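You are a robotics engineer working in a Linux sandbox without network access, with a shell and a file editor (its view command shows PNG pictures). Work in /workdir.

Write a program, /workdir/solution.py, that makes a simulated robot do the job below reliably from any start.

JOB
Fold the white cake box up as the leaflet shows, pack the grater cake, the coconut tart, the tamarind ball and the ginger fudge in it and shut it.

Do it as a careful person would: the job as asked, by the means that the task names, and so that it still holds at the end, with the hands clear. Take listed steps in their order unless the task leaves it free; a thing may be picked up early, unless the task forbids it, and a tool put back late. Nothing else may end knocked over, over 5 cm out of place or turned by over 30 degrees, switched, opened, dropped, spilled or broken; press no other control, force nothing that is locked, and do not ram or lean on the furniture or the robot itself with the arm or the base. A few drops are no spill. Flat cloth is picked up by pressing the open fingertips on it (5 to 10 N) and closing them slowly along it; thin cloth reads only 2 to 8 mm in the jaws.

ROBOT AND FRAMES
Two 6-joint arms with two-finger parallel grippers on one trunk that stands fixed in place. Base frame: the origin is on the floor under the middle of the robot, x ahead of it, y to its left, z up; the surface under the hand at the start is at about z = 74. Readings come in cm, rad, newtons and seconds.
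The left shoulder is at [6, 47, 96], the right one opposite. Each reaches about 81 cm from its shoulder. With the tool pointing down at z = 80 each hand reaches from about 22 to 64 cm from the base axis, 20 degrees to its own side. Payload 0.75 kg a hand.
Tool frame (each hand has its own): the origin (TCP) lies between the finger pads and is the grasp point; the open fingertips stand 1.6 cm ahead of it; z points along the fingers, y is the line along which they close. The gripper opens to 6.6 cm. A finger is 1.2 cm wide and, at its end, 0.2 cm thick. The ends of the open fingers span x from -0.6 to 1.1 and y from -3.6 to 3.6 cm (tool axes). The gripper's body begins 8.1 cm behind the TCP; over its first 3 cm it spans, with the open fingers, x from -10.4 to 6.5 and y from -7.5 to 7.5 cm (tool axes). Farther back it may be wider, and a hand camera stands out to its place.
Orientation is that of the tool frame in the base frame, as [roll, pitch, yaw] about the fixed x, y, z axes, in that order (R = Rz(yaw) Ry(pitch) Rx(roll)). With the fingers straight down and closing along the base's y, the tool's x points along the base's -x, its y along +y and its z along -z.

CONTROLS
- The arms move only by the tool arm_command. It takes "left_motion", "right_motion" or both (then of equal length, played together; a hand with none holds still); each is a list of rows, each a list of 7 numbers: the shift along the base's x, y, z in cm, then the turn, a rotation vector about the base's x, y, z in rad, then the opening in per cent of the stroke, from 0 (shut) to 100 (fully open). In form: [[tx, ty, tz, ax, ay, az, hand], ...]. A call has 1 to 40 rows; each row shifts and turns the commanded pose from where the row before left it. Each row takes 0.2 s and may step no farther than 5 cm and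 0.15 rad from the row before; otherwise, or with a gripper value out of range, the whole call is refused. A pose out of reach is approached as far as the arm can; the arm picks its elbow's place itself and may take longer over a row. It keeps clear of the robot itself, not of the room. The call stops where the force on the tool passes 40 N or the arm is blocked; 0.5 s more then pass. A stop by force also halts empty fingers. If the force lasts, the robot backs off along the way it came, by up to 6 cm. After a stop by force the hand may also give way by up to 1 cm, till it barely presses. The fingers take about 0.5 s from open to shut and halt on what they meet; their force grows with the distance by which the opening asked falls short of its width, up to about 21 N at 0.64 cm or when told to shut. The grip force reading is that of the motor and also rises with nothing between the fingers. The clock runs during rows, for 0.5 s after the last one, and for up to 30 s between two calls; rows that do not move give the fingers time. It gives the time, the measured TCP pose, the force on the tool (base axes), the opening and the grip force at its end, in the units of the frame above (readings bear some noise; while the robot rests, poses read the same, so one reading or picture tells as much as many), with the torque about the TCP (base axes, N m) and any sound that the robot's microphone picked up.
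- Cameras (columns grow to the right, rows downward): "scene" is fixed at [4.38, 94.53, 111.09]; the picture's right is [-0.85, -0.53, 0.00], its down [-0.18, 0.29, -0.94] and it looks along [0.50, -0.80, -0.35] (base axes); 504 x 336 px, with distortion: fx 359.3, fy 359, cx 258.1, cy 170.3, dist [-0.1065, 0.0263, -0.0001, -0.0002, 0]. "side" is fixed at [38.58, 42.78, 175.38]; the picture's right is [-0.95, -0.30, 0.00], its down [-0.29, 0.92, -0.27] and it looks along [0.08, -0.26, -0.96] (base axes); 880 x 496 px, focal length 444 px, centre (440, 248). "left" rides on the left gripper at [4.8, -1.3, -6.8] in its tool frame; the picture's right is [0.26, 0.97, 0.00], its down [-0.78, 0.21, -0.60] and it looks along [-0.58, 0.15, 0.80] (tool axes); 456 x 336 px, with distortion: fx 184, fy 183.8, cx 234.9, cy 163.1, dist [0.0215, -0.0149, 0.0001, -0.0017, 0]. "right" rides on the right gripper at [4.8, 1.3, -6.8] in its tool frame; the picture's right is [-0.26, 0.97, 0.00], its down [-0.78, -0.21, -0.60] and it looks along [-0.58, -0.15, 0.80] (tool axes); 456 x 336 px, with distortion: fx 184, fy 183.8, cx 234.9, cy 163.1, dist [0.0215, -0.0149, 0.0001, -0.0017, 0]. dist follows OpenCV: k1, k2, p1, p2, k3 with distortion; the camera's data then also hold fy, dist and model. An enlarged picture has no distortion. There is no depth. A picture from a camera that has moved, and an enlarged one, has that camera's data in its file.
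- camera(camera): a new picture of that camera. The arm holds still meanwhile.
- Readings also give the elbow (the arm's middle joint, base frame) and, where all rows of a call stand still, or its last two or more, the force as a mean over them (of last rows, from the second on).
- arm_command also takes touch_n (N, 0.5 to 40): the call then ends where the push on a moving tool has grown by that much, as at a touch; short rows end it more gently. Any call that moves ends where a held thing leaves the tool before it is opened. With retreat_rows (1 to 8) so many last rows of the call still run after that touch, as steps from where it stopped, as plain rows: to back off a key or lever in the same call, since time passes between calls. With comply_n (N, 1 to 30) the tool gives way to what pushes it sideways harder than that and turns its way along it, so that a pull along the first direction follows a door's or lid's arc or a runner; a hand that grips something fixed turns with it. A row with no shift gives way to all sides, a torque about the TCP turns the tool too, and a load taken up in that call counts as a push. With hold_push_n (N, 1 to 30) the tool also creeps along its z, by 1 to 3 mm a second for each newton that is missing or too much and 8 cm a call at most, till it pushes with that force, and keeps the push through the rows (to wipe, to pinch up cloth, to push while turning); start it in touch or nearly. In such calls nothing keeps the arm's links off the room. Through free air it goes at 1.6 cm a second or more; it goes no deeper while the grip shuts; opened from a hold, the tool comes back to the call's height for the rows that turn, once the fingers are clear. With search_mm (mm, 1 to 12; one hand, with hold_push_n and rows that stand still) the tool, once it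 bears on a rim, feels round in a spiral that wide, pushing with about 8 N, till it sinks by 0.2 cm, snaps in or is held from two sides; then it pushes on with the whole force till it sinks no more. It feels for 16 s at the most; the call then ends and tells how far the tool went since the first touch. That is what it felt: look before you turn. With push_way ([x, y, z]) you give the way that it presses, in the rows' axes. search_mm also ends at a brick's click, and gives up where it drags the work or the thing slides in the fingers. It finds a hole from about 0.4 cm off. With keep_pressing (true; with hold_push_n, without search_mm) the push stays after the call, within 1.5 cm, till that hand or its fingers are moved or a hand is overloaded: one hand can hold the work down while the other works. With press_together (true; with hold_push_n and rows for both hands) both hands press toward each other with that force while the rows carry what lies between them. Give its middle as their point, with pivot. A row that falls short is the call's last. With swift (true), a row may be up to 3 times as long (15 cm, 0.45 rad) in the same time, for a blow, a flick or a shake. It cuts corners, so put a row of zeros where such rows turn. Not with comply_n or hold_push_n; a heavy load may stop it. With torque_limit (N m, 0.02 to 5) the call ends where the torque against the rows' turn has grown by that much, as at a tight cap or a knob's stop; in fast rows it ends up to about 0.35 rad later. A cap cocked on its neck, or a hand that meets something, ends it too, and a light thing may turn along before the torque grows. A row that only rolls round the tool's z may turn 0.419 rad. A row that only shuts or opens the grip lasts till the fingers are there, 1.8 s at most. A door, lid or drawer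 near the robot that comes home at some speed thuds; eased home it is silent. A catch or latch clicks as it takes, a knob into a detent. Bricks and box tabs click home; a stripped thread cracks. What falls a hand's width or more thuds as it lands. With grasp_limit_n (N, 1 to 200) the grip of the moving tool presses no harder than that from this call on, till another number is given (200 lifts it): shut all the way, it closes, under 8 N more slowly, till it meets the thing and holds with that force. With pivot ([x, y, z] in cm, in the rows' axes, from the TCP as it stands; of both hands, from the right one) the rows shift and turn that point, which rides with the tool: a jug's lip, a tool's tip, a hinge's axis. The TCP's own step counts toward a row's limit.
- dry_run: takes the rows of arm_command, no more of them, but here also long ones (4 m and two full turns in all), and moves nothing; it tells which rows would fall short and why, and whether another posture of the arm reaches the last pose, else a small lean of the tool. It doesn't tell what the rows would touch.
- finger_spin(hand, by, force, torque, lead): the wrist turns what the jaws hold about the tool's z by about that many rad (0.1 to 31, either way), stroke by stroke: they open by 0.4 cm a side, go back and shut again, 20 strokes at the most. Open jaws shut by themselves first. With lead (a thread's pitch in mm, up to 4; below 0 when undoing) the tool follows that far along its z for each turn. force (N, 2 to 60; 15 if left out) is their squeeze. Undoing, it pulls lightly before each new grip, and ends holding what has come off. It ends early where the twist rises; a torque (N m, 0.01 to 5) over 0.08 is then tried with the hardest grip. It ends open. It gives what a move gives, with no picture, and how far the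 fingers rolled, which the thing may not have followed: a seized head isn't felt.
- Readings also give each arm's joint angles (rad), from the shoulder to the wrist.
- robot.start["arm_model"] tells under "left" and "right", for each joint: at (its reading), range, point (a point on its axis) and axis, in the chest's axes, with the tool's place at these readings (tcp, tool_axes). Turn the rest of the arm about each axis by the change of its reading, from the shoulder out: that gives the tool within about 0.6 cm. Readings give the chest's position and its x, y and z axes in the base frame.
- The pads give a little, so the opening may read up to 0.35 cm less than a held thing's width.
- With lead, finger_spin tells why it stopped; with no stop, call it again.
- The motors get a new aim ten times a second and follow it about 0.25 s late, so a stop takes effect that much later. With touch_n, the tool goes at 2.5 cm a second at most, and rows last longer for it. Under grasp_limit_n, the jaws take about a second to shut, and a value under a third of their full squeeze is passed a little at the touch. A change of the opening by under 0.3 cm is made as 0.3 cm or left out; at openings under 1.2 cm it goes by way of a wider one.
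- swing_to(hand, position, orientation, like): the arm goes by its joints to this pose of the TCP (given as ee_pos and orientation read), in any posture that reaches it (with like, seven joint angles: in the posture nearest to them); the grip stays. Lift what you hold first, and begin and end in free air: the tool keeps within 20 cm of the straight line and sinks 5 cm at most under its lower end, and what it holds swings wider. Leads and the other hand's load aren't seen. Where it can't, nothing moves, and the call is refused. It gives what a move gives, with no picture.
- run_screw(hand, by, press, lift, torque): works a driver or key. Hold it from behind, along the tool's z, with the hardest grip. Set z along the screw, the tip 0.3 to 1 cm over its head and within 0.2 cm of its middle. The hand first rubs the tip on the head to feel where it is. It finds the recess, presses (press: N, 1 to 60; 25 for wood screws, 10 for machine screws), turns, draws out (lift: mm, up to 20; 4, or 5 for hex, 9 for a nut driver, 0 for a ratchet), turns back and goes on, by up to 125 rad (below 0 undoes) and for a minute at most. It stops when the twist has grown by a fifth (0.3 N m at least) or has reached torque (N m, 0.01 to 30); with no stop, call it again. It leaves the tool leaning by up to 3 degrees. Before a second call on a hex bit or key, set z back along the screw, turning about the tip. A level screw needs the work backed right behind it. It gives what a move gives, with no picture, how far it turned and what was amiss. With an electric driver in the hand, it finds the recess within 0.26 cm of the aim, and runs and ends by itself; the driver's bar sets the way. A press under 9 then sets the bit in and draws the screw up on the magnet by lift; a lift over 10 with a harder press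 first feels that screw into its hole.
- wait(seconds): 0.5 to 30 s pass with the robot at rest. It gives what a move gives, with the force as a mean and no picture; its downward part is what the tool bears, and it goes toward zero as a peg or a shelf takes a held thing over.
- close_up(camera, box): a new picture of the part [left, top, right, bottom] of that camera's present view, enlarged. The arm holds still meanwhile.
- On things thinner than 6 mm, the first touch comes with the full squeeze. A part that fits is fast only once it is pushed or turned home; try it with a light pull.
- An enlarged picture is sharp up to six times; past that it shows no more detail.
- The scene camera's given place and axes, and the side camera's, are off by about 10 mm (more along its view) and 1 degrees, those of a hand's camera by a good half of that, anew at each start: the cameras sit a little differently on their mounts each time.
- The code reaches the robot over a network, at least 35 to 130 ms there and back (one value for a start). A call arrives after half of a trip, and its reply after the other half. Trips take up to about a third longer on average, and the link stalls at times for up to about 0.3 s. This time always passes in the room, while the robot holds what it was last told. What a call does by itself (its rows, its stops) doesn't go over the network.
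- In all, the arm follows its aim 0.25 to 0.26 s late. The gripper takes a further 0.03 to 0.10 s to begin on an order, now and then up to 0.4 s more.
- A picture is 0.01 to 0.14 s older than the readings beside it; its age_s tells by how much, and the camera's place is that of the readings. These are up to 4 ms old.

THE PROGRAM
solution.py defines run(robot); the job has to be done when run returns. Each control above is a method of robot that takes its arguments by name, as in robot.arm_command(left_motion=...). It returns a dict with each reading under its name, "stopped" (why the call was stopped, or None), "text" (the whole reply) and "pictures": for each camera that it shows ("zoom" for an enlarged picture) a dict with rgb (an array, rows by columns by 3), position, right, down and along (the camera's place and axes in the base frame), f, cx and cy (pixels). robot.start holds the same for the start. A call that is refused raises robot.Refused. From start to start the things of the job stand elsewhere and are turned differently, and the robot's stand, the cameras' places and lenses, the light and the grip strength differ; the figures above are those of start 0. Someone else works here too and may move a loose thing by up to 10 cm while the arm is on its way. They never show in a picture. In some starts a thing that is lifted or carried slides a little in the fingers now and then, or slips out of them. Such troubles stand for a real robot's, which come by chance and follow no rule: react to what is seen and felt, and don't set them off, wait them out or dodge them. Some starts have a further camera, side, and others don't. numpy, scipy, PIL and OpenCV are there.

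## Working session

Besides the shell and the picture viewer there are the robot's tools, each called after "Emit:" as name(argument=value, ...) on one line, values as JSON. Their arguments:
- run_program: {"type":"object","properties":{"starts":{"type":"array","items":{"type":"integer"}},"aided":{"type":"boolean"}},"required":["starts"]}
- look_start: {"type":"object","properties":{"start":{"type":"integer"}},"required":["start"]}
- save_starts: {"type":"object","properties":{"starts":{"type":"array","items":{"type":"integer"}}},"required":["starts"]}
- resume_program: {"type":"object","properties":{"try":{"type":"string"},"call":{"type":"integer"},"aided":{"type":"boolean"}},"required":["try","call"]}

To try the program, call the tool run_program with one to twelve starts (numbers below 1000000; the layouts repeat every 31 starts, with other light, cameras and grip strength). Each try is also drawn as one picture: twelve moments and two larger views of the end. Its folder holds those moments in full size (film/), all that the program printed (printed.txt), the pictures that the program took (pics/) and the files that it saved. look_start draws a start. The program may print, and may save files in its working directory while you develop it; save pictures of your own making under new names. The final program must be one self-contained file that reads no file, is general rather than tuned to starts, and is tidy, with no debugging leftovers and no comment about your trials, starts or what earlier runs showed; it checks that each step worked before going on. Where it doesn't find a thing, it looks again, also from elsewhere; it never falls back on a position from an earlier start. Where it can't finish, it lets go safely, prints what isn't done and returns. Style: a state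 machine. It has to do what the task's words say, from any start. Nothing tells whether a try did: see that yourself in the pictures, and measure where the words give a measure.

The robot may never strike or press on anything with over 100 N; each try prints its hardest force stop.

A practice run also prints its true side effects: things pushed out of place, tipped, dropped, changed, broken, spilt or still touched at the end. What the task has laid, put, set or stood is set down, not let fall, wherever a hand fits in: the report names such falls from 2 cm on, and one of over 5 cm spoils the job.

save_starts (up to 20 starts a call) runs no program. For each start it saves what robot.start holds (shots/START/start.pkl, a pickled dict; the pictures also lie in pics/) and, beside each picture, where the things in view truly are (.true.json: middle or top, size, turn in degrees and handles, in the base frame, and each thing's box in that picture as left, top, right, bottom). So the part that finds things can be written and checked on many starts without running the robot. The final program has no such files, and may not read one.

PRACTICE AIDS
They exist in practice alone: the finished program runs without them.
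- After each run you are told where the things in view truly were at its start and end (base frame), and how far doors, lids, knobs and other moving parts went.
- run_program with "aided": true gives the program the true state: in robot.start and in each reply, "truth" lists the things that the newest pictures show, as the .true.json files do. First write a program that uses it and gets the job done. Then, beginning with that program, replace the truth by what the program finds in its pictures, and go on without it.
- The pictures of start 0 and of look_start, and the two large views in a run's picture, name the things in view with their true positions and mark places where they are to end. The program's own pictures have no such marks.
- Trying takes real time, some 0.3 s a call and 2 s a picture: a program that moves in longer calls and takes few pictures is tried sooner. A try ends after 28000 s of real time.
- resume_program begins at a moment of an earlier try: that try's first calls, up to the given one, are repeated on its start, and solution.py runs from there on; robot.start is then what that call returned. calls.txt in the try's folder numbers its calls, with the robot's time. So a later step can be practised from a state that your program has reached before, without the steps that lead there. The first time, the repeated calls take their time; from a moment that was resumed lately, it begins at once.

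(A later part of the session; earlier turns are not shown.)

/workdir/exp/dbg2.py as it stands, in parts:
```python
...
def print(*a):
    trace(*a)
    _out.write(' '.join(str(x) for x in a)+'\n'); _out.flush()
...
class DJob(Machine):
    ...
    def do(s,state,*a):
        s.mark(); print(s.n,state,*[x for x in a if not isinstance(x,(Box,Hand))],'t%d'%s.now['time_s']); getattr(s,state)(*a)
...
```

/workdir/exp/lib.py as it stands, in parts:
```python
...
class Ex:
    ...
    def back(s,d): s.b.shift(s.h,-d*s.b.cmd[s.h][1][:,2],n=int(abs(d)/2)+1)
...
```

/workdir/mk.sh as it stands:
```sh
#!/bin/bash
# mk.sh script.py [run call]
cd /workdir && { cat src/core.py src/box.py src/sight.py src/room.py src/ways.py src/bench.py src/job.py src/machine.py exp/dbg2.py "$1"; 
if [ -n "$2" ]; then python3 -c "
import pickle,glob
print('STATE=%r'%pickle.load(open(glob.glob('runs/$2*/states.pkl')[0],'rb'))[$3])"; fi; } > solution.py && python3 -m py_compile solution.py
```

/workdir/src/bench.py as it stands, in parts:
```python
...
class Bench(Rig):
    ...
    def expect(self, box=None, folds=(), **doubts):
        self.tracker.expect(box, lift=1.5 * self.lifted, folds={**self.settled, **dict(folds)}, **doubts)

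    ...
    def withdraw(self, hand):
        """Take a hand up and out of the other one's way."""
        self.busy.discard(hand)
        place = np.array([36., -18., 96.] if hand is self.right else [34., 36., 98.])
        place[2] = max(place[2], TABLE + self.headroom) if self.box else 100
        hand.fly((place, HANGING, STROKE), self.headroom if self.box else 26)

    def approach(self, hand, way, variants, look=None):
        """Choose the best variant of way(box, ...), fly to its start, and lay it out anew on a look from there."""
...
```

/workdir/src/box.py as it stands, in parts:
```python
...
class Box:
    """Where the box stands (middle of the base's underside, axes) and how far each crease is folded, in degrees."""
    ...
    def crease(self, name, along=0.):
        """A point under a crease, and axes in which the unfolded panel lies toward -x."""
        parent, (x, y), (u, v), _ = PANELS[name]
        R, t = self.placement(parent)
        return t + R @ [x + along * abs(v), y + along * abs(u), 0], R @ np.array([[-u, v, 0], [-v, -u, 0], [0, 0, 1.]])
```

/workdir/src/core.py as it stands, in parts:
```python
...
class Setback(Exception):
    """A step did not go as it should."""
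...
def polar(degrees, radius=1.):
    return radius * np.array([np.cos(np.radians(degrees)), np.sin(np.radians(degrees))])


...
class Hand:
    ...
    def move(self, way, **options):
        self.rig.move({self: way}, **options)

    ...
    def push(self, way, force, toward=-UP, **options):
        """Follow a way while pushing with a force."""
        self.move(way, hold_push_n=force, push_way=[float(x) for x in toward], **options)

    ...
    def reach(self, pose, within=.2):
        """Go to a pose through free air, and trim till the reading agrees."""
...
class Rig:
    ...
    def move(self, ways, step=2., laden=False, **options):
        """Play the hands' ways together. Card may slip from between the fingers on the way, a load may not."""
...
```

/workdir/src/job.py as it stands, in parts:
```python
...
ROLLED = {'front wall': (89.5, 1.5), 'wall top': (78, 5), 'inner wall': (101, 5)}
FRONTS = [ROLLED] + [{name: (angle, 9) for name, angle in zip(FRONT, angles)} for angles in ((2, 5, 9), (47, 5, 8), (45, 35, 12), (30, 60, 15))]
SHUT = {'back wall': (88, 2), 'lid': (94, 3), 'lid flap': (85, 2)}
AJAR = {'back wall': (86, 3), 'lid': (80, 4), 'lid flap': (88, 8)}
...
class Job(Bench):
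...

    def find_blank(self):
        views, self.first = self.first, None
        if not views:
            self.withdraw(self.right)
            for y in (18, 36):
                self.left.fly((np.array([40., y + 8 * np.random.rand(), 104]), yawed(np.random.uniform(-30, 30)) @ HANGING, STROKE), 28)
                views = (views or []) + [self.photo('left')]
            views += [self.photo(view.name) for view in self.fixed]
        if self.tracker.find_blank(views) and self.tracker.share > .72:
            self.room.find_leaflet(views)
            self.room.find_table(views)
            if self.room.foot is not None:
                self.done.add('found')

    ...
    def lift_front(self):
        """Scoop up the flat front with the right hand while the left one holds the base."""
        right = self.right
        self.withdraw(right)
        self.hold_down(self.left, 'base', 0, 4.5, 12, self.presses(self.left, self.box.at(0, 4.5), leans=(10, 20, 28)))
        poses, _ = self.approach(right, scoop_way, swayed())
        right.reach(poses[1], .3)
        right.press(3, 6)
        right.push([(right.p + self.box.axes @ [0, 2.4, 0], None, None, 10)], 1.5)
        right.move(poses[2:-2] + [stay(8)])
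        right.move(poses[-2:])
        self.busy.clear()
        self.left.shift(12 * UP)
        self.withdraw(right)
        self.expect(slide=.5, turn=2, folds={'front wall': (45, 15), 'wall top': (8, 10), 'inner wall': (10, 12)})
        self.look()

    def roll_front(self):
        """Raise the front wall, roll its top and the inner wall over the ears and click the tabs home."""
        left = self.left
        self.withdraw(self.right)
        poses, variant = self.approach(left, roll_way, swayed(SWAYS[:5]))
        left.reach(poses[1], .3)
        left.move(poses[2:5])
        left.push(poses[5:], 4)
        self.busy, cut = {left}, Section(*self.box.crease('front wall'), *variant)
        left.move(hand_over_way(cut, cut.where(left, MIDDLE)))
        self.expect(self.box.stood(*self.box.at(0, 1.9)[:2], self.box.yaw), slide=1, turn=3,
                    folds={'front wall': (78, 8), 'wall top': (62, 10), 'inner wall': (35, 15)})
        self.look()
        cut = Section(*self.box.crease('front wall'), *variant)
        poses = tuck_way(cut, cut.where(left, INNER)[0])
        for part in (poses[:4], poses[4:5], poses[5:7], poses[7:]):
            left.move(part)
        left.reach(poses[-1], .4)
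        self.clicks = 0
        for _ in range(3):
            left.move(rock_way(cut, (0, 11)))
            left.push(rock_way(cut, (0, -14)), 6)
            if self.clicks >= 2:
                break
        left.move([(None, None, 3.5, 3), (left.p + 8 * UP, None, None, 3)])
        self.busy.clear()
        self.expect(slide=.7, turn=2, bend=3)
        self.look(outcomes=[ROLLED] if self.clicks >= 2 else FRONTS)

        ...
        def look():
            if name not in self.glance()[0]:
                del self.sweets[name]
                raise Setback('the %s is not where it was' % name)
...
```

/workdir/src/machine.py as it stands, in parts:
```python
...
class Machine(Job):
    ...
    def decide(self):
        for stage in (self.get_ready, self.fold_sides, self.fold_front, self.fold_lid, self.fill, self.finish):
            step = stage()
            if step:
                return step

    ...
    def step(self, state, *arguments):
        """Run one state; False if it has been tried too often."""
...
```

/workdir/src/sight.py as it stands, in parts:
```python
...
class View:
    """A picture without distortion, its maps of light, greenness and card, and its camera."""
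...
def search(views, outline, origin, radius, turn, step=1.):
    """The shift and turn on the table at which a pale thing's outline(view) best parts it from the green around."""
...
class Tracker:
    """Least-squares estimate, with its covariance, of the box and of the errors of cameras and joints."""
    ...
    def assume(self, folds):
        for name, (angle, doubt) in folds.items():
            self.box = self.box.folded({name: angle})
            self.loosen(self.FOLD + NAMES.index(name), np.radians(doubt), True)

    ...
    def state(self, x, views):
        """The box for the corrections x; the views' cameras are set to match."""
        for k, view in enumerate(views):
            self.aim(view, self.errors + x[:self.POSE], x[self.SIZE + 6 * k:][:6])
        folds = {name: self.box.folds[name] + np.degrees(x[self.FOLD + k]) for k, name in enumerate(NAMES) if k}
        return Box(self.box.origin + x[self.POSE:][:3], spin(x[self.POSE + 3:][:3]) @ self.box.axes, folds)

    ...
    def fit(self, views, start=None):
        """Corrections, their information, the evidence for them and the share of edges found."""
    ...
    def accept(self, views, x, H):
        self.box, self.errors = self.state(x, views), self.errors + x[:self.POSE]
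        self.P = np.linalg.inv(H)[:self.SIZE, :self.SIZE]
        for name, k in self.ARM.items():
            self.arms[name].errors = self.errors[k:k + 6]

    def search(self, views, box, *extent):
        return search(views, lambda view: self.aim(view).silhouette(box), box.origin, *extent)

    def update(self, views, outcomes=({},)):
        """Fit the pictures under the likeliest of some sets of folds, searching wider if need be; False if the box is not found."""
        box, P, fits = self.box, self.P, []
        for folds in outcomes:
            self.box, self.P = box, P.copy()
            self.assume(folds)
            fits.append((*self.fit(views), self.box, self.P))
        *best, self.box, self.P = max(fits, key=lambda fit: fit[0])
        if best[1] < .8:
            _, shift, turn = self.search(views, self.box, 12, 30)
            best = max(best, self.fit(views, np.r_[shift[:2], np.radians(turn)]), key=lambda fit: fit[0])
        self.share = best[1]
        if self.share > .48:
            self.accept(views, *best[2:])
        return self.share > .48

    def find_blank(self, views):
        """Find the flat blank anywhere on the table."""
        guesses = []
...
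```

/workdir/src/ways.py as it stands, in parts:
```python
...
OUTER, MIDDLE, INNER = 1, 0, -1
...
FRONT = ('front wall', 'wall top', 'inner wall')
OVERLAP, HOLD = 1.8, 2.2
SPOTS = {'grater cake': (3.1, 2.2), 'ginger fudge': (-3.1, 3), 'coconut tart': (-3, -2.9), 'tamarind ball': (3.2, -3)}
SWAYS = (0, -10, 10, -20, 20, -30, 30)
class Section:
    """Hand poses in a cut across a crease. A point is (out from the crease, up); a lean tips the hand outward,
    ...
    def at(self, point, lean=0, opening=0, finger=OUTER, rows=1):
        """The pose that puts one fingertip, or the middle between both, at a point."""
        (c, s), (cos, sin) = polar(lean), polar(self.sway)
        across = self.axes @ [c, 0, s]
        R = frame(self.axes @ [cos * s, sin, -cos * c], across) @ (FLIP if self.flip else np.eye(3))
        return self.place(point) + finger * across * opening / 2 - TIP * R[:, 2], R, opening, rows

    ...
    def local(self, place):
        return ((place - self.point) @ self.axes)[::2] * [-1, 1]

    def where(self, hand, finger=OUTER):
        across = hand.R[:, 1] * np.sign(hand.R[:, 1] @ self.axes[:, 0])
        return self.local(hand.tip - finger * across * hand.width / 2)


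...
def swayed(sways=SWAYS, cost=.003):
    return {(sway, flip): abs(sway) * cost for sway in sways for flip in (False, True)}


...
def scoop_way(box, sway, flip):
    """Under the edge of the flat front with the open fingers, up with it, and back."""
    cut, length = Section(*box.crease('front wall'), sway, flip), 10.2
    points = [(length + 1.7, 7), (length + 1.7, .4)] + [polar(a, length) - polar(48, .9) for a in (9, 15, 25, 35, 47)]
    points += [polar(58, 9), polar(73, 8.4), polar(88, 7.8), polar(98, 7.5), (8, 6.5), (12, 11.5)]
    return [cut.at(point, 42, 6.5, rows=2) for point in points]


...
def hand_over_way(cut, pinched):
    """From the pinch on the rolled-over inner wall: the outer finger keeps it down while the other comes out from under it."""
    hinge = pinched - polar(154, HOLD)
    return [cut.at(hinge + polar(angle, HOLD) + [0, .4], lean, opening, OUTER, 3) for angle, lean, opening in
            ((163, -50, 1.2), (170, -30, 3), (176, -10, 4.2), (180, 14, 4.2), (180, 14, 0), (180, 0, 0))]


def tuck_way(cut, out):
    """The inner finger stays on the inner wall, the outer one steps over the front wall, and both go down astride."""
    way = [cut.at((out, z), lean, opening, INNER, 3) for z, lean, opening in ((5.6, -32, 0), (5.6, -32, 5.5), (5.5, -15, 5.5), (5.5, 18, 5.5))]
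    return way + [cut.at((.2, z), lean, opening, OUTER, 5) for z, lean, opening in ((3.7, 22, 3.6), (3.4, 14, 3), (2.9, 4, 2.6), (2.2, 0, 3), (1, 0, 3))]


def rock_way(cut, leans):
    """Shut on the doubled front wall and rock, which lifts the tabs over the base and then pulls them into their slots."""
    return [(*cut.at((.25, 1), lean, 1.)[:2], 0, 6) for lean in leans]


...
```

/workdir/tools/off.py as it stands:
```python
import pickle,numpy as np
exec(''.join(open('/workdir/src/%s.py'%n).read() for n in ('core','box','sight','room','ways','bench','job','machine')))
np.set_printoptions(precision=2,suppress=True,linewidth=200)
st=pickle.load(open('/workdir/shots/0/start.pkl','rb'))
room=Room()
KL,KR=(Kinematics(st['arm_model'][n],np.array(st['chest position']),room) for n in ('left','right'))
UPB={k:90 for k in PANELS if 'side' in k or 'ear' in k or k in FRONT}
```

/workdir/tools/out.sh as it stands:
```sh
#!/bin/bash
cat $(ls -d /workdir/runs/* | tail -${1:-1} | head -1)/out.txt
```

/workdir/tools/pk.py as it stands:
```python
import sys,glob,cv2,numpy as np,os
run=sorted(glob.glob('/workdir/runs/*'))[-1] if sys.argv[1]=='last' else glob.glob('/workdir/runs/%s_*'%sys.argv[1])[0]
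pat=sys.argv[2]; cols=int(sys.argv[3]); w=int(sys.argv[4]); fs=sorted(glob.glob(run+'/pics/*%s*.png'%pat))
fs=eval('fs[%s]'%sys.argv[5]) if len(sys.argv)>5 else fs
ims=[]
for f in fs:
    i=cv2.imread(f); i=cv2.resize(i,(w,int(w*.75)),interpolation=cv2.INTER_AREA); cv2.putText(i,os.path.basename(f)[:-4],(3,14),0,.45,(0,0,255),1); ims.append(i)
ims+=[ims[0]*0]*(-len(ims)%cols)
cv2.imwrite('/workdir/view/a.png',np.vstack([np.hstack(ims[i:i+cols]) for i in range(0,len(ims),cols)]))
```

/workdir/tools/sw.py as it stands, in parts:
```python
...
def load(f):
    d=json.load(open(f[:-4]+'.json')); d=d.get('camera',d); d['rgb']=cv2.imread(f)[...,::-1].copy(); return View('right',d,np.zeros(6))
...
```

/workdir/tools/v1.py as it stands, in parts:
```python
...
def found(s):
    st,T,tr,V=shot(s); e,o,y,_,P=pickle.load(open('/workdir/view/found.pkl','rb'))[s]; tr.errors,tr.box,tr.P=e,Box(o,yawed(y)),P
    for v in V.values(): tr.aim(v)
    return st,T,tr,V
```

```bash
cd /workdir; cat > exp/r2.py <<'E'
def script(j):
    left=j.left; j.withdraw(j.right); j.peekR=45; j.peekY=-9
    poses,variant=j.approach(left, roll_way, swayed(SWAYS[:5]))
    j.verbose='l'; j.each=FRONT
    left.reach(poses[1], .3)
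    left.move(poses[2:5])
    left.push(poses[5:], 4)
    cut=Section(*j.box.crease('front wall'), *variant)
    for p in hand_over_way(cut, cut.where(left, MIDDLE)): left.move([p])
E
./mk.sh exp/r2.py 177_start30 332
```

```text
(no output)
```

Emit:
resume_program(try="177_start30", call=332, aided=true)

```text
start 30: the program ran to its end; ended at 526 s after 26 calls; force stops 0; side effects: sweet box inner is still touched; picture: runs/178_start30/film.png
truly, at the start (base frame, cm): white cake box middle [40.9, 25.5, 74.1], turned -13.0 degrees; grater cake middle [49.4, -16.2, 75.5], turned 69.0 degrees; white cake box inside top [40.9, 25.7, 74.3], turned -13.0 degrees; coconut tart middle [52.8, -8.9, 75.4], turned 65.0 degrees; tamarind ball middle [41.8, -12.6, 75.7], turned 65.0 degrees; ginger fudge middle [45.2, -5.3, 75.4], turned 145.0 degrees; cooling tray middle [47.3, -10.7, 74.6], turned 65.0 degrees; white cake box inner wall middle [37.3, 9.3, 74.1], turned to 0.0 degrees (shut 90.0, open 0.0); white cake box left side middle [30.5, 27.8, 74.1], turned to 0.0 degrees (shut 90.0, open 0.0); white cake box back wall middle [43.3, 36.4, 74.1], turned to -0.0 degrees (shut 90.0, open 0.0); white cake box front wall middle [38.5, 14.7, 74.1], turned to -0.0 degrees (shut 90.0, open 0.0); white cake box right side middle [51.2, 23.2, 74.1], turned to 0.0 degrees (shut 90.0, open 0.0); white cake box wall top middle [37.9, 11.9, 74.1], turned to -0.0 degrees (shut 90.0, open 0.0); white cake box left back ear middle [32.9, 38.6, 74.1], turned to 0.0 degrees (shut 90.0, open 0.0); white cake box left front ear middle [28.1, 16.8, 74.1], turned to -0.0 degrees (shut 90.0, open 0.0); white cake box right back ear middle [53.6, 34.0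, 74.1], turned to 0.0 degrees (shut 90.0, open 0.0)
truly, at the end (base frame, cm): white cake box middle [40.1, 23.1, 74.1], turned -13.0 degrees; grater cake middle [53.0, -19.6, 75.5], turned 70.0 degrees; white cake box inside top [40.2, 23.2, 74.3], turned -13.0 degrees; coconut tart middle [56.3, -12.3, 75.4], turned 66.0 degrees; tamarind ball middle [45.4, -16.2, 75.7], turned 66.0 degrees; ginger fudge middle [48.6, -8.9, 75.4], turned 146.0 degrees; white cake box inner wall middle [38.5, 15.9, 79.7], turned to 22.7 degrees (shut 90.0, open 0.0); white cake box wall top middle [37.8, 13.4, 79.0], turned to 72.8 degrees (shut 90.0, open 0.0); white cake box front wall middle [38.0, 13.8, 76.5], turned to 71.2 degrees (shut 90.0, open 0.0); white cake box left front ear middle [33.0, 16.1, 76.7], turned to 87.8 degrees (shut 90.0, open 0.0); white cake box right front ear middle [43.4, 13.6, 76.8], turned to 87.3 degrees (shut 90.0, open 0.0); white cake box left side middle [32.1, 24.9, 76.6], turned to 87.7 degrees (shut 90.0, open 0.0); white cake box right side middle [48.2, 21.1, 76.6], turned to 86.3 degrees (shut 90.0, open 0.0); white cake box right back ear middle [47.5, 30.1, 76.8], turned to 85.6 degrees (shut 90.0, open 0.0); white cake box left back ear middle [36.7, 32.7, 76.7], turned to 84.4 degrees (shut 90.0, open 0.0); white cake box back wall middle [42.7, 33.8, 74.6], turned to 9.9 degrees (shut 90.0, open 0.0)
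truly, parts that move: white cake box inner wall turns from 90 (shut) to 0 (open) degrees: 0 at the start, -3.5 to 34.8 on the way, 22.7 at the end; white cake box left side turns from 90 (shut) to 0 (open) degrees: 0 at the start, 0 to 148.4 on the way, 87.7 at the end; white cake box back wall turns from 90 (shut) to 0 (open) degrees: -0 at the start, -2.8 to 57 on the way, 9.9 at the end; white cake box front wall turns from 90 (shut) to 0 (open) degrees: -0 at the start, -4.9 to 90.8 on the way, 71.2 at the end; white cake box right side turns from 90 (shut) to 0 (open) degrees: 0 at the start, 0 to 147.9 on the way, 86.3 at the end; white cake box wall top turns from 90 (shut) to 0 (open) degrees: -0 at the start, -6.8 to 72.8 on the way, 72.8 at the end; white cake box left back ear turns from 90 (shut) to 0 (open) degrees: 0 at the start, -28.7 to 155.2 on the way, 84.4 at the end; white cake box left front ear turns from 90 (shut) to 0 (open) degrees: -0 at the start, -28.1 to 157.9 on the way, 87.8 at the end
```

```bash
cd /workdir; tools/out.sh | cut -c1-150; python3 tools/pk.py last zoom 4 400 -8:
```

```text
   337 0.85 0.8s (39.6 20.8 -12) d[-0.2  0.2  0.1] -0 fwall=49/47 inner=-3/9 bwall=8/? lid=12/? Lside=89/88 Lfear=88/87 Lbear=84/84 Rside=85/86 Rfear=
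      l [0, 0] m0.29
      339 4r l w4.97 (-0.2 -15.6 5.5) (-0.2 -11.0 7.4) F 14 -15 -4
       >  fwall=47 top=1 inner=9 [39.8 20.6]
      341 2r l w4.97 (-0.0 -15.7 5.4) (-0.0 -11.1 7.3) F -12 12 2
       >  fwall=47 top=1 inner=9 [39.8 20.6]
      343 12r l w0.19 (0.0 -10.2 7.8) F 11 -10 -2
       >  fwall=67 top=6 inner=16 [40.1 20.9]
      345 10rP l w0.19 (0.0 -5.3 6.7) F -9 0 8
       >  fwall=90 top=33 inner=31 [40.  21.3]
      347 3r l w1.22 (0.6 -5.2 7.0) (0.6 -4.4 6.0) F -5 0 -1
       >  fwall=90 top=33 inner=25 [40.5 21.5]
      349 3r l w3.07 (0.5 -5.1 6.9) (0.5 -2.4 5.4) F 0 1 1
       >  fwall=90 top=34 inner=25 [40.4 21.8]
      351 3r l w4.25 (0.2 -5.0 6.4) (0.2 -0.8 5.6) F -6 3 7
       >  fwall=90 top=43 inner=28 [40.3 21.9]
      353 4r l w4.20 (-0.0 -4.8 6.0) (-0.0 -0.7 7.0) F -6 7 6
       >  fwall=90 top=53 inner=27 [40.1 21.9]
      355 3r l w0.00 (-0.4 -5.1 5.8) F -9 7 6
       >  fwall=72 top=71 inner=27 [40.1 23. ]
      357 3r l w0.00 (-0.4 -5.1 5.9) F 9 -7 0
       >  fwall=71 top=73 inner=23 [40.1 23.1]
END 358
```

View /workdir/view/a.png

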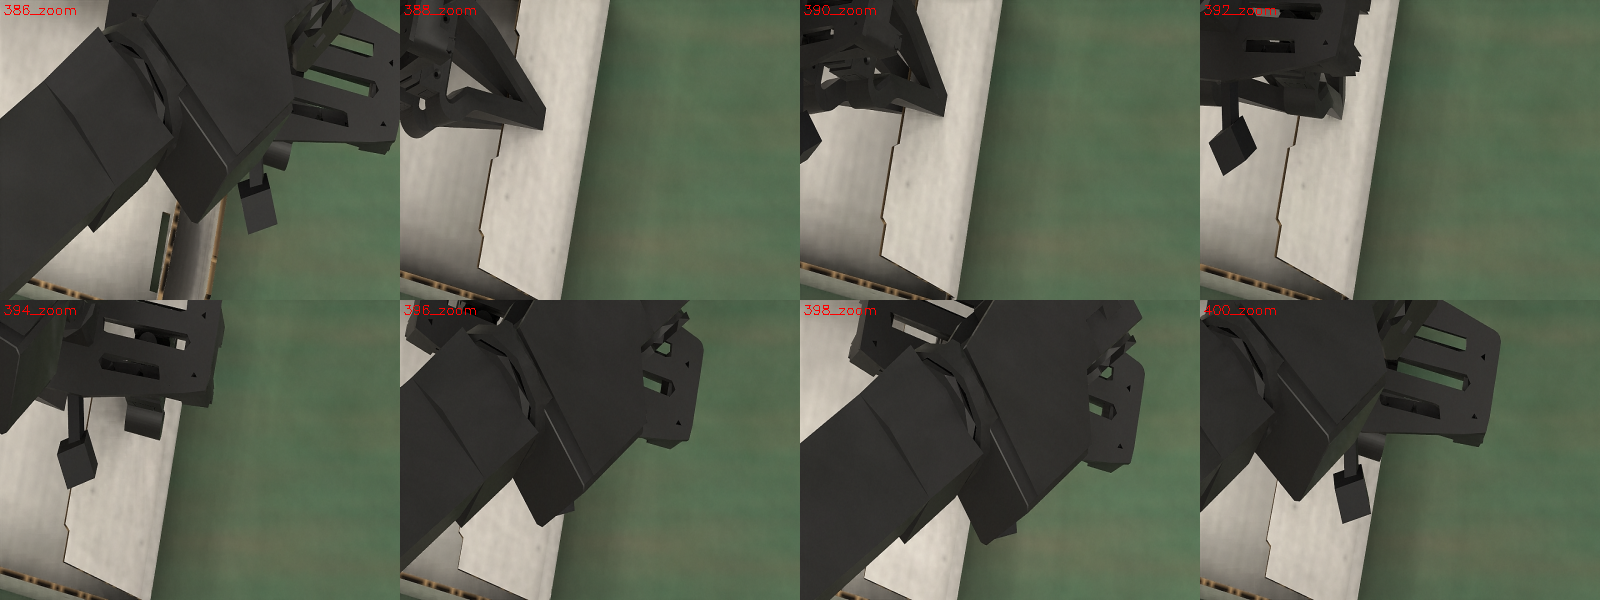

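```bash
cd /workdir; python3 - <<'E'
def sub(f,a,b,n=1):
    s=open('src/'+f).read(); assert s.count(a)==n,(f,a,s.count(a)); open('src/'+f,'w').write(s.replace(a,b))
sub('ways.py',"1.8, 2.2\n","1.8, 2.8\n")
sub('ways.py',"""lean, opening, OUTER, 3) for angle, lean, opening in
            ((163, -50, 1.2), (170, -30, 3), (176, -10, 4.2), (180, 14, 4.2), (180, 14, 0), (180, 0, 0))]""",
"""lean, opening, OUTER, rows) for angle, lean, opening, rows in
            ((163, -50, 1.2, 3), (170, -30, 3, 5), (176, -10, 4, 3), (180, 14, 4, 5), (180, 14, 0, 12), (180, 0, 0, 4))]""")
sub('ways.py',"""    way = [cut.at((out, z), lean, opening, INNER, 3) for z, lean, opening in ((5.6, -32, 0), (5.6, -32, 5.5), (5.5, -15, 5.5), (5.5, 18, 5.5))]
""","""    way = [cut.at((out, z), lean, opening, INNER, rows) for z, lean, opening, rows in
           ((5.6, -32, 0, 6), (5.6, -32, 5.5, 16), (5.5, -15, 5.5, 4), (5.5, 18, 5.5, 7))]
""")
E
cat > exp/r2.py <<'E'
def script(j):
    j.peekR=45; j.peekY=-9; j.verbose='l'; j.each=FRONT
    j.do('roll_front')
E
./mk.sh exp/r2.py 177_start30 332; cat tools/hy.py
```

```text
exec(open('/workdir/tools/off.py').read())
import sys,glob
def chain(names,doubt,*rows): return [{n:(a,doubt) for n,a in zip(names,r)} for r in rows]
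FR=chain(FRONT,9,(2,5,9),(47,5,8),(45,35,12),(30,60,15))+[{'front wall':(89.5,1.5),'wall top':(78,5),'inner wall':(101,5)}]
LD=chain(('back wall','lid'),9,(8,8),(35,12),(48,32),(50,55))+[{'back wall':(86,3),'lid':(80,4),'lid flap':(88,8)},{'back wall':(88,2),'lid':(94,3),'lid flap':(85,2)}]
for a in sys.argv[1:]:
    r,n,k=a.split(':'); L=[l for l in pickle.load(open(glob.glob('/workdir/runs/%s*/looks.pkl'%r)[0],'rb')) if l['n']<=int(n)][-1]
    views=[]
    for name,p,j,sl in L['views']:
        v=View(name,{**p,'rgb':cv2.imdecode(p['rgb'],1)},j); v.slack=sl; views.append(v)
    o=[]; names=FRONT if k=='f' else ('back wall','lid')
    for h in (FR if k=='f' else LD):
        t=Tracker({'left':KL,'right':KR}); t.box=Box(*L['box']); t.errors=L['errors'].copy(); t.P=L['P'].copy(); t.assume(h)
        s,sh,x,H=t.fit(views); b=t.state(x,views); o.append('%d %.2f %s'%(s,sh,'/'.join('%d'%b.folds[m] for m in names)))
    print(a,'true',[L['T'].get(m,{}).get('now') for m in names],*o,sep=' | ')
```

Emit:
resume_program(try="177_start30", call=332, aided=true)

```text
start 30: the program ran to its end; ended at 552 s after 41 calls; force stops 0; side effects: none; picture: runs/179_start30/film.png
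truly, at the start (base frame, cm): white cake box middle [40.9, 25.5, 74.1], turned -13.0 degrees; grater cake middle [49.4, -16.2, 75.5], turned 69.0 degrees; white cake box inside top [40.9, 25.7, 74.3], turned -13.0 degrees; coconut tart middle [52.8, -8.9, 75.4], turned 65.0 degrees; tamarind ball middle [41.8, -12.6, 75.7], turned 65.0 degrees; ginger fudge middle [45.2, -5.3, 75.4], turned 145.0 degrees; cooling tray middle [47.3, -10.7, 74.6], turned 65.0 degrees; white cake box inner wall middle [37.3, 9.3, 74.1], turned to 0.0 degrees (shut 90.0, open 0.0); white cake box left side middle [30.5, 27.8, 74.1], turned to 0.0 degrees (shut 90.0, open 0.0); white cake box back wall middle [43.3, 36.4, 74.1], turned to -0.0 degrees (shut 90.0, open 0.0); white cake box front wall middle [38.5, 14.7, 74.1], turned to -0.0 degrees (shut 90.0, open 0.0); white cake box right side middle [51.2, 23.2, 74.1], turned to 0.0 degrees (shut 90.0, open 0.0); white cake box wall top middle [37.9, 11.9, 74.1], turned to -0.0 degrees (shut 90.0, open 0.0); white cake box left back ear middle [32.9, 38.6, 74.1], turned to 0.0 degrees (shut 90.0, open 0.0); white cake box left front ear middle [28.1, 16.8, 74.1], turned to -0.0 degrees (shut 90.0, open 0.0); white cake box right back ear middle [53.6, 34.0, 74.1], turned to 0.0 degrees (shut 90.0, open 0.0)
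truly, at the end (base frame, cm): white cake box middle [40.7, 22.8, 74.1], turned -13.0 degrees; grater cake middle [53.0, -19.6, 75.5], turned 70.0 degrees; white cake box inside top [40.8, 23.0, 74.3], turned -13.0 degrees; coconut tart middle [56.3, -12.3, 75.4], turned 66.0 degrees; tamarind ball middle [45.4, -16.2, 75.7], turned 66.0 degrees; ginger fudge middle [48.6, -8.9, 75.4], turned 146.0 degrees; white cake box wall top middle [38.8, 14.7, 79.1], turned to 81.0 degrees (shut 90.0, open 0.0); white cake box inner wall middle [38.9, 15.1, 76.7], turned to 98.0 degrees (shut 90.0, open 0.0); white cake box front wall middle [38.7, 14.4, 76.6], turned to 89.5 degrees (shut 90.0, open 0.0); white cake box right front ear middle [43.9, 13.5, 76.6], turned to 89.6 degrees (shut 90.0, open 0.0); white cake box left front ear middle [33.7, 15.9, 76.6], turned to 89.6 degrees (shut 90.0, open 0.0); white cake box right side middle [48.7, 21.0, 76.6], turned to 89.8 degrees (shut 90.0, open 0.0); white cake box left side middle [32.8, 24.7, 76.6], turned to 89.8 degrees (shut 90.0, open 0.0); white cake box right back ear middle [48.0, 29.9, 76.6], turned to 85.3 degrees (shut 90.0, open 0.0); white cake box left back ear middle [37.4, 32.5, 76.6], turned to 84.2 degrees (shut 90.0, open 0.0); white cake box back wall middle [43.3, 33.6, 74.6], turned to 10.3 degrees (shut 90.0, open 0.0)
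truly, parts that move: white cake box inner wall turns from 90 (shut) to 0 (open) degrees: 0 at the start, 0 to 109.1 on the way, 98 at the end; white cake box left side turns from 90 (shut) to 0 (open) degrees: 0 at the start, 0 to 90 on the way, 89.8 at the end; white cake box back wall turns from 90 (shut) to 0 (open) degrees: -0 at the start, -0 to 10.7 on the way, 10.3 at the end; white cake box front wall turns from 90 (shut) to 0 (open) degrees: -0 at the start, -0 to 90.6 on the way, 89.5 at the end; white cake box right side turns from 90 (shut) to 0 (open) degrees: 0 at the start, 0 to 90 on the way, 89.8 at the end; white cake box wall top turns from 90 (shut) to 0 (open) degrees: -0 at the start, -0 to 97.3 on the way, 81 at the end; white cake box left back ear turns from 90 (shut) to 0 (open) degrees: 0 at the start, 0 to 84.5 on the way, 84.2 at the end; white cake box left front ear turns from 90 (shut) to 0 (open) degrees: -0 at the start, -0 to 93.6 on the way, 89.6 at the end
```

```bash
cd /workdir; cat > tools/o2.sh <<'E'
/workdir/tools/out.sh $1 | python3 -c "
import sys,re
t=sys.stdin.read(); t=re.sub(r'\n +> +',' > ',t); t=re.sub(r' F -?\d+ -?\d+',' F',t)
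print('\n'.join(l.strip()[:140] for l in t.split('\n')))" | tail -n +${2:-1}
E
chmod +x tools/o2.sh; tools/o2.sh 1 7
```

```text
344 2r l w4.97 (0.1 -16.2 5.9) (0.0 -11.6 7.8) F 1 > fwall=47 top=1 inner=9 [39.8 20.6]
346 12r l w0.19 (0.0 -10.1 8.4) F -2 > fwall=68 top=5 inner=15 [40.1 20.9]
348 10rP l w0.19 (0.0 -4.8 6.7) F 8 > fwall=91 top=35 inner=30 [40.1 21.6]
350 32r l w0.00 (0.6 -4.1 5.7) F 0 > fwall=85 top=67 inner=24 [40.6 22.5]
354 0.88 1.3s (40.5 22.7 -12) d[-0.1  0.2  0. ] 0 fwall=85/85 top=63/67 inner=31/24
355 33r l w5.47 (0.1 -11.2 3.7) (0.1 -6.0 5.4) F 5 > fwall=87 top=73 inner=22 [40.5 22.5]
357 5r l w3.65 (-0.2 -8.9 3.6) (-0.1 -5.5 5.0) F 6 > fwall=91 top=77 inner=22 [40.4 22.6]
359 10r STOP l w2.62 (0.2 -8.9 3.3) (0.2 -6.3 3.5) F 2 > fwall=88 top=96 inner=41 [40.6 22.5]
361 10r l w2.98 (0.0 -8.9 1.3) (0.0 -5.9 1.3) F 8 > fwall=89 top=97 inner=56 [40.5 22.4]
363 2r l w3.00 (0.0 -8.9 1.0) (0.0 -5.9 1.0) F 7 > fwall=89 top=97 inner=57 [40.5 22.4]
365 12r l w0.84 (0.0 -8.7 0.9) (0.0 -7.9 1.0) F 6 > fwall=90 top=71 inner=109 [40.5 22.5]
367 12rP l w1.44 (0.3 -9.4 1.0) (0.3 -8.0 0.6) F 8 > fwall=90 top=81 inner=100 [40.8 22.3]
! 368 heard: click, click
369 7r l w3.53 (-0.1 -9.9 7.5) (-0.1 -6.5 6.7) F -7 > fwall=90 top=81 inner=98 [40.7 22.8]
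373 0.91 0.2s (40.5 23.0 -13) d[-0.2  0.2  0. ] -0 fwall=89/90 top=80/81 inner=103/98 Rside=89/90
END 373
```

```bash
cd /workdir; cat > tools/hy2.py <<'E'
exec(open('/workdir/tools/off.py').read())
import sys,glob,time
from multiprocessing import Pool
G=[dict(zip(FRONT,[(a,9) for a in r])) for r in product((15,45),(10,50,90),(12,55))]
def job(a):
    r,L=a; views=[]
    for name,p,j,sl in L['views']:
        v=View(name,{**p,'rgb':cv2.imdecode(p['rgb'],1)},j); v.slack=sl; views.append(v)
    o=[]
    for h in G+[ROLLED]:
        t=Tracker({'left':KL,'right':KR}); t.box=Box(*L['box']); t.errors=L['errors'].copy(); t.P=L['P'].copy(); t.expect(slide=1.5,turn=3); t.assume(h)
        s,sh,x,H=t.fit(views); b=t.state(x,views); o.append((s,'%d %.2f %s d%.1f'%(s,sh,'/'.join('%d'%b.folds[m] for m in FRONT),np.linalg.norm(b.origin[:2]-L['T']['box']['centre'][:2]))))
    return ' | '.join([r[-7:]+':%d'%L['n'],'true '+'/'.join('%s'%L['T'].get(m,{}).get('now','?') for m in FRONT)]+[x[1] for x in sorted(o[:-1])[::-1][:2]]+['R '+o[-1][1]])
J=[]
for r in sorted(glob.glob('/workdir/runs/177*')):
    Ls=[l for l in pickle.load(open(r+'/looks.pkl','rb')) if l['T'].get('wall top',{}).get('now',0)>25 and 'box' in l['T']]
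    J+=[(r,l) for l in Ls[:3]]
print(*Pool(6).map(job,J),sep='\n')
E
cat tools/off.py | head -8; nproc; time python3 tools/hy2.py
```

```text
import pickle,numpy as np
exec(''.join(open('/workdir/src/%s.py'%n).read() for n in ('core','box','sight','room','ways','bench','job','machine')))
np.set_printoptions(precision=2,suppress=True,linewidth=200)
st=pickle.load(open('/workdir/shots/0/start.pkl','rb'))
room=Room()
KL,KR=(Kinematics(st['arm_model'][n],np.array(st['chest position']),room) for n in ('left','right'))
UPB={k:90 for k in PANELS if 'side' in k or 'ear' in k or k in FRONT}
2
start25:369 | true 54.1/81.3/30.7 | 145 0.84 53/99/10 d0.2 | 129 0.79 53/96/50 d0.2 | R 87 0.67 89/78/101 d0.3
start25:384 | true 38.8/37.0/9.5 | 151 0.90 43/19/20 d0.2 | 148 0.89 40/39/2 d0.2 | R 127 0.86 91/77/101 d0.2
start25:389 | true 38.8/37.0/9.5 | 171 0.87 38/39/7 d0.2 | 169 0.87 41/0/46 d0.2 | R 119 0.72 90/77/101 d0.2
start27:369 | true 60.7/61.5/23.0 | 221 0.89 59/89/5 d0.3 | 219 0.89 60/64/20 d0.3 | R 152 0.75 90/78/101 d0.3
start27:384 | true 12.4/52.1/7.7 | -71 0.45 54/19/62 d0.9 | -86 0.44 46/54/16 d1.5 | R -250 0.32 88/77/100 d6.5
start27:388 | true 12.4/52.1/7.7 | 265 0.89 13/49/9 d0.4 | 263 0.89 17/7/51 d0.4 | R 183 0.70 86/76/100 d0.3
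start28:346 | true 11.5/52.2/21.7 | -189 0.33 44/48/53 d4.4 | -201 0.31 47/12/14 d4.5 | R -194 0.33 89/78/101 d5.8
start28:361 | true 12.3/52.4/10.0 | -118 0.40 56/92/11 d4.1 | -180 0.33 44/52/57 d4.7 | R -202 0.29 89/79/103 d6.5
start28:365 | true 12.3/52.4/10.0 | 242 0.92 16/30/29 d0.4 | 242 0.92 14/49/10 d0.4 | R 154 0.73 89/77/100 d0.4
start29:339 | true 52.2/89.9/20.8 | 223 0.90 52/94/16 d0.4 | 222 0.90 51/76/37 d0.4 | R 171 0.83 86/78/101 d0.4
start29:354 | true 50.9/52.9/50.3 | 275 0.94 51/68/34 d0.4 | 273 0.94 50/85/17 d0.4 | R 191 0.85 88/77/101 d0.4
start29:362 | true 50.5/52.8/50.2 | 264 0.95 49/66/39 d0.4 | 263 0.94 50/68/34 d0.4 | R 186 0.85 89/79/102 d0.3
_start3:348 | true 7.6/54.7/20.3 | -247 0.34 46/51/56 d4.7 | -288 0.31 4/4/7 d5.8 | R -282 0.31 89/78/101 d7.8
_start3:363 | true 12.3/52.9/10.2 | -104 0.43 59/47/53 d3.5 | -130 0.43 61/93/11 d3.8 | R -182 0.40 89/79/102 d6.2
_start3:367 | true 12.3/52.9/10.2 | 275 0.91 16/29/30 d0.3 | 273 0.90 13/49/12 d0.3 | R 188 0.75 88/77/101 d0.2
start30:343 | true 8.5/52.3/23.7 | -184 0.34 42/49/54 d4.8 | -187 0.34 49/89/11 d4.5 | R -191 0.36 89/76/98 d6.8
start30:358 | true 12.3/52.6/11.2 | 264 0.92 17/9/51 d0.3 | -82 0.46 16/39/43 d1.5 | R -158 0.40 89/77/99 d6.2
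start30:362 | true 12.3/52.6/11.2 | 301 0.92 13/52/9 d0.3 | 301 0.92 14/51/9 d0.3 | R 203 0.73 91/79/101 d0.3
_start4:337 | true 12.4/52.0/22.2 | 224 0.90 21/10/58 d0.7 | 220 0.90 16/51/19 d0.8 | R -280 0.31 89/76/98 d7.8
_start4:352 | true 12.4/52.4/10.5 | 240 0.90 21/4/50 d0.7 | 160 0.77 45/90/12 d0.8 | R -209 0.39 89/78/101 d6.5
_start4:377 | true 13.1/52.1/10.4 | 245 0.87 14/49/11 d0.7 | 245 0.88 15/48/11 d0.7 | R 188 0.76 90/78/100 d0.7
real	3m28.664s
user	6m49.184s
sys	0m0.587s
```

```bash
cd /workdir; python3 - <<'E'
def sub(f,a,b,n=1):
    s=open('src/'+f).read(); assert s.count(a)==n,(f,a,s.count(a)); open('src/'+f,'w').write(s.replace(a,b))
sub('job.py',"FRONTS = [ROLLED] + [{name: (angle, 9) for name, angle in zip(FRONT, angles)} for angles in ((2, 5, 9), (47, 5, 8), (45, 35, 12), (30, 60, 15))]",
"""FRONTS = [ROLLED] + [{name: (angle, 9) for name, angle in zip(FRONT, angles)}
                     for angles in ((2, 5, 9), (47, 5, 8), (42, 38, 12), (15, 52, 12), (50, 58, 42))]""")
sub('job.py',"""        self.expect(slide=.5, turn=2, folds={'front wall': (45, 15), 'wall top': (8, 10), 'inner wall': (10, 12)})
""","""        self.expect(slide=.5, turn=2, bend=4, folds={'front wall': (45, 12)})
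""")
sub('job.py',"""folds={'front wall': (78, 8), 'wall top': (62, 10), 'inner wall': (35, 15)})
        self.look()
""","""folds={'front wall': (78, 10), 'wall top': (66, 8), 'inner wall': (28, 12)})
        self.look()
        if self.box.folds['front wall'] < 60:
            raise Setback('the front wall fell back')
""")
sub('job.py',"""            left.move(rock_way(cut, (0, 11)))
""","""            left.move(rock_way(cut, (0, 11)))
            if left.width < .55:
                raise Setback('the inner wall slipped away')
""")
sub('ways.py','''    """Under the edge of the flat front with the open fingers, up with it, and back."""
    cut, length = Section(*box.crease('front wall'), sway, flip), 10.2
''','''    """Under the edge of the flat front with the open fingers, up with it, and back. A bent front is propped up by its wall."""
    cut, length = Section(*box.crease('front wall'), sway, flip), 10.2
    if box.folds['wall top'] + box.folds['inner wall'] > 40:
        out = max(cut.local(box.at(0, -18.87, 0, 'inner wall'))[0], 5.2) + 2
        points = [(out + 2, 8), (out, .4), (4.6, .6)] + [polar(a, 4.1) + [.2, 0] for a in (20, 35, 50, 70, 92)]
        return [cut.at(point, 48, rows=3) for point in points + [(6, 5), (12, 11.5)]]
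''')
s=open('src/sight.py').read()
a=s.index("    def update(self, views"); b=s.index("    def find_blank(self")
s=s[:a]+'''    def update(self, views, outcomes=({},)):
        """Fit the pictures under the likeliest of some sets of folds, searching wider if need be; False if the box is not found."""
        box, P, fits, start = self.box, self.P, [], None
        while True:
            for folds in outcomes:
                self.box, self.P = box, P.copy()
                self.assume(folds)
                fits.append((*self.fit(views, start), self.box, self.P))
            _, self.share, x, H, self.box, self.P = max(fits, key=lambda fit: fit[0])
            if self.share > .8 or start is not None:
                break
            _, shift, turn = self.search(views, self.box, 12, 30)
            start = np.r_[shift[:2], np.radians(turn)]
        if self.share > .48:
            self.accept(views, x, H)
        return self.share > .48

'''+s[b:]
open('src/sight.py','w').write(s)
E
cat > exp/r1.py <<'E'
def script(j):
    j.verbose='l'; j.peekR=45; j.peekY=-9
    j.expect(slide=1,turn=3); j.look(outcomes=FRONTS); j.tries.clear()
    for _ in range(4):
        st=j.decide(); j.each=FRONT if st[0]==j.roll_front else None
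        if 'front seated' in j.done or not j.step(*st): break
E
./mk.sh exp/r1.py 177_start30 401
```

```text
(no output)
```

Emit:
resume_program(try="177_start30", call=401, aided=true)

```text
start 30: the program ran to its end; ended at 813 s after 138 calls; force stops 1, the hardest at 40 N; side effects: none; picture: runs/180_start30/film.png
truly, at the start (base frame, cm): white cake box middle [40.9, 25.5, 74.1], turned -13.0 degrees; grater cake middle [49.4, -16.2, 75.5], turned 69.0 degrees; white cake box inside top [40.9, 25.7, 74.3], turned -13.0 degrees; coconut tart middle [52.8, -8.9, 75.4], turned 65.0 degrees; tamarind ball middle [41.8, -12.6, 75.7], turned 65.0 degrees; ginger fudge middle [45.2, -5.3, 75.4], turned 145.0 degrees; cooling tray middle [47.3, -10.7, 74.6], turned 65.0 degrees; white cake box inner wall middle [37.3, 9.3, 74.1], turned to 0.0 degrees (shut 90.0, open 0.0); white cake box left side middle [30.5, 27.8, 74.1], turned to 0.0 degrees (shut 90.0, open 0.0); white cake box back wall middle [43.3, 36.4, 74.1], turned to -0.0 degrees (shut 90.0, open 0.0); white cake box front wall middle [38.5, 14.7, 74.1], turned to -0.0 degrees (shut 90.0, open 0.0); white cake box right side middle [51.2, 23.2, 74.1], turned to 0.0 degrees (shut 90.0, open 0.0); white cake box wall top middle [37.9, 11.9, 74.1], turned to -0.0 degrees (shut 90.0, open 0.0); white cake box left back ear middle [32.9, 38.6, 74.1], turned to 0.0 degrees (shut 90.0, open 0.0); white cake box left front ear middle [28.1, 16.8, 74.1], turned to -0.0 degrees (shut 90.0, open 0.0); white cake box right back ear middle [53.6, 34.0, 74.1], turned to 0.0 degrees (shut 90.0, open 0.0)
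truly, at the end (base frame, cm): white cake box middle [42.4, 31.6, 74.1], turned -18.0 degrees; grater cake middle [53.0, -19.6, 75.5], turned 70.0 degrees; white cake box inside top [42.5, 31.7, 74.3], turned -18.0 degrees; coconut tart middle [56.3, -12.3, 75.4], turned 66.0 degrees; tamarind ball middle [45.4, -16.2, 75.7], turned 66.0 degrees; ginger fudge middle [48.6, -8.9, 75.4], turned 146.0 degrees; white cake box left side middle [34.6, 34.1, 76.6], turned to 88.5 degrees (shut 90.0, open 0.0); white cake box left back ear middle [39.9, 41.5, 76.7], turned to 83.0 degrees (shut 90.0, open 0.0); white cake box left front ear middle [34.7, 25.1, 76.7], turned to 86.1 degrees (shut 90.0, open 0.0); white cake box inner wall middle [38.1, 18.3, 78.3], turned to 7.1 degrees (shut 90.0, open 0.0); cooling tray middle [50.8, -14.3, 74.6], turned 66.0 degrees; white cake box right back ear middle [50.3, 38.0, 76.7], turned to 84.5 degrees (shut 90.0, open 0.0); white cake box back wall middle [45.8, 42.1, 74.5], turned to 8.5 degrees (shut 90.0, open 0.0); white cake box right front ear middle [44.8, 21.8, 76.7], turned to 86.0 degrees (shut 90.0, open 0.0); white cake box right side middle [50.2, 29.0, 76.6], turned to 88.2 degrees (shut 90.0, open 0.0); white cake box front wall middle [39.0, 21.0, 74.7], turned to 12.5 degrees (shut 90.0, open 0.0)
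truly, parts that move: white cake box inner wall turns from 90 (shut) to 0 (open) degrees: 0 at the start, 0 to 30.3 on the way, 7.1 at the end; white cake box left side turns from 90 (shut) to 0 (open) degrees: 0 at the start, 0 to 91.9 on the way, 88.5 at the end; white cake box back wall turns from 90 (shut) to 0 (open) degrees: -0 at the start, -0 to 9.8 on the way, 8.5 at the end; white cake box front wall turns from 90 (shut) to 0 (open) degrees: -0 at the start, -0.1 to 90.5 on the way, 12.5 at the end; white cake box right side turns from 90 (shut) to 0 (open) degrees: 0 at the start, 0 to 91.5 on the way, 88.2 at the end; white cake box wall top turns from 90 (shut) to 0 (open) degrees: -0 at the start, -0 to 105.4 on the way, 61.6 at the end; white cake box left back ear turns from 90 (shut) to 0 (open) degrees: 0 at the start, 0 to 84.5 on the way, 83 at the end; white cake box left front ear turns from 90 (shut) to 0 (open) degrees: -0 at the start, -0 to 90.1 on the way, 86.1 at the end
```

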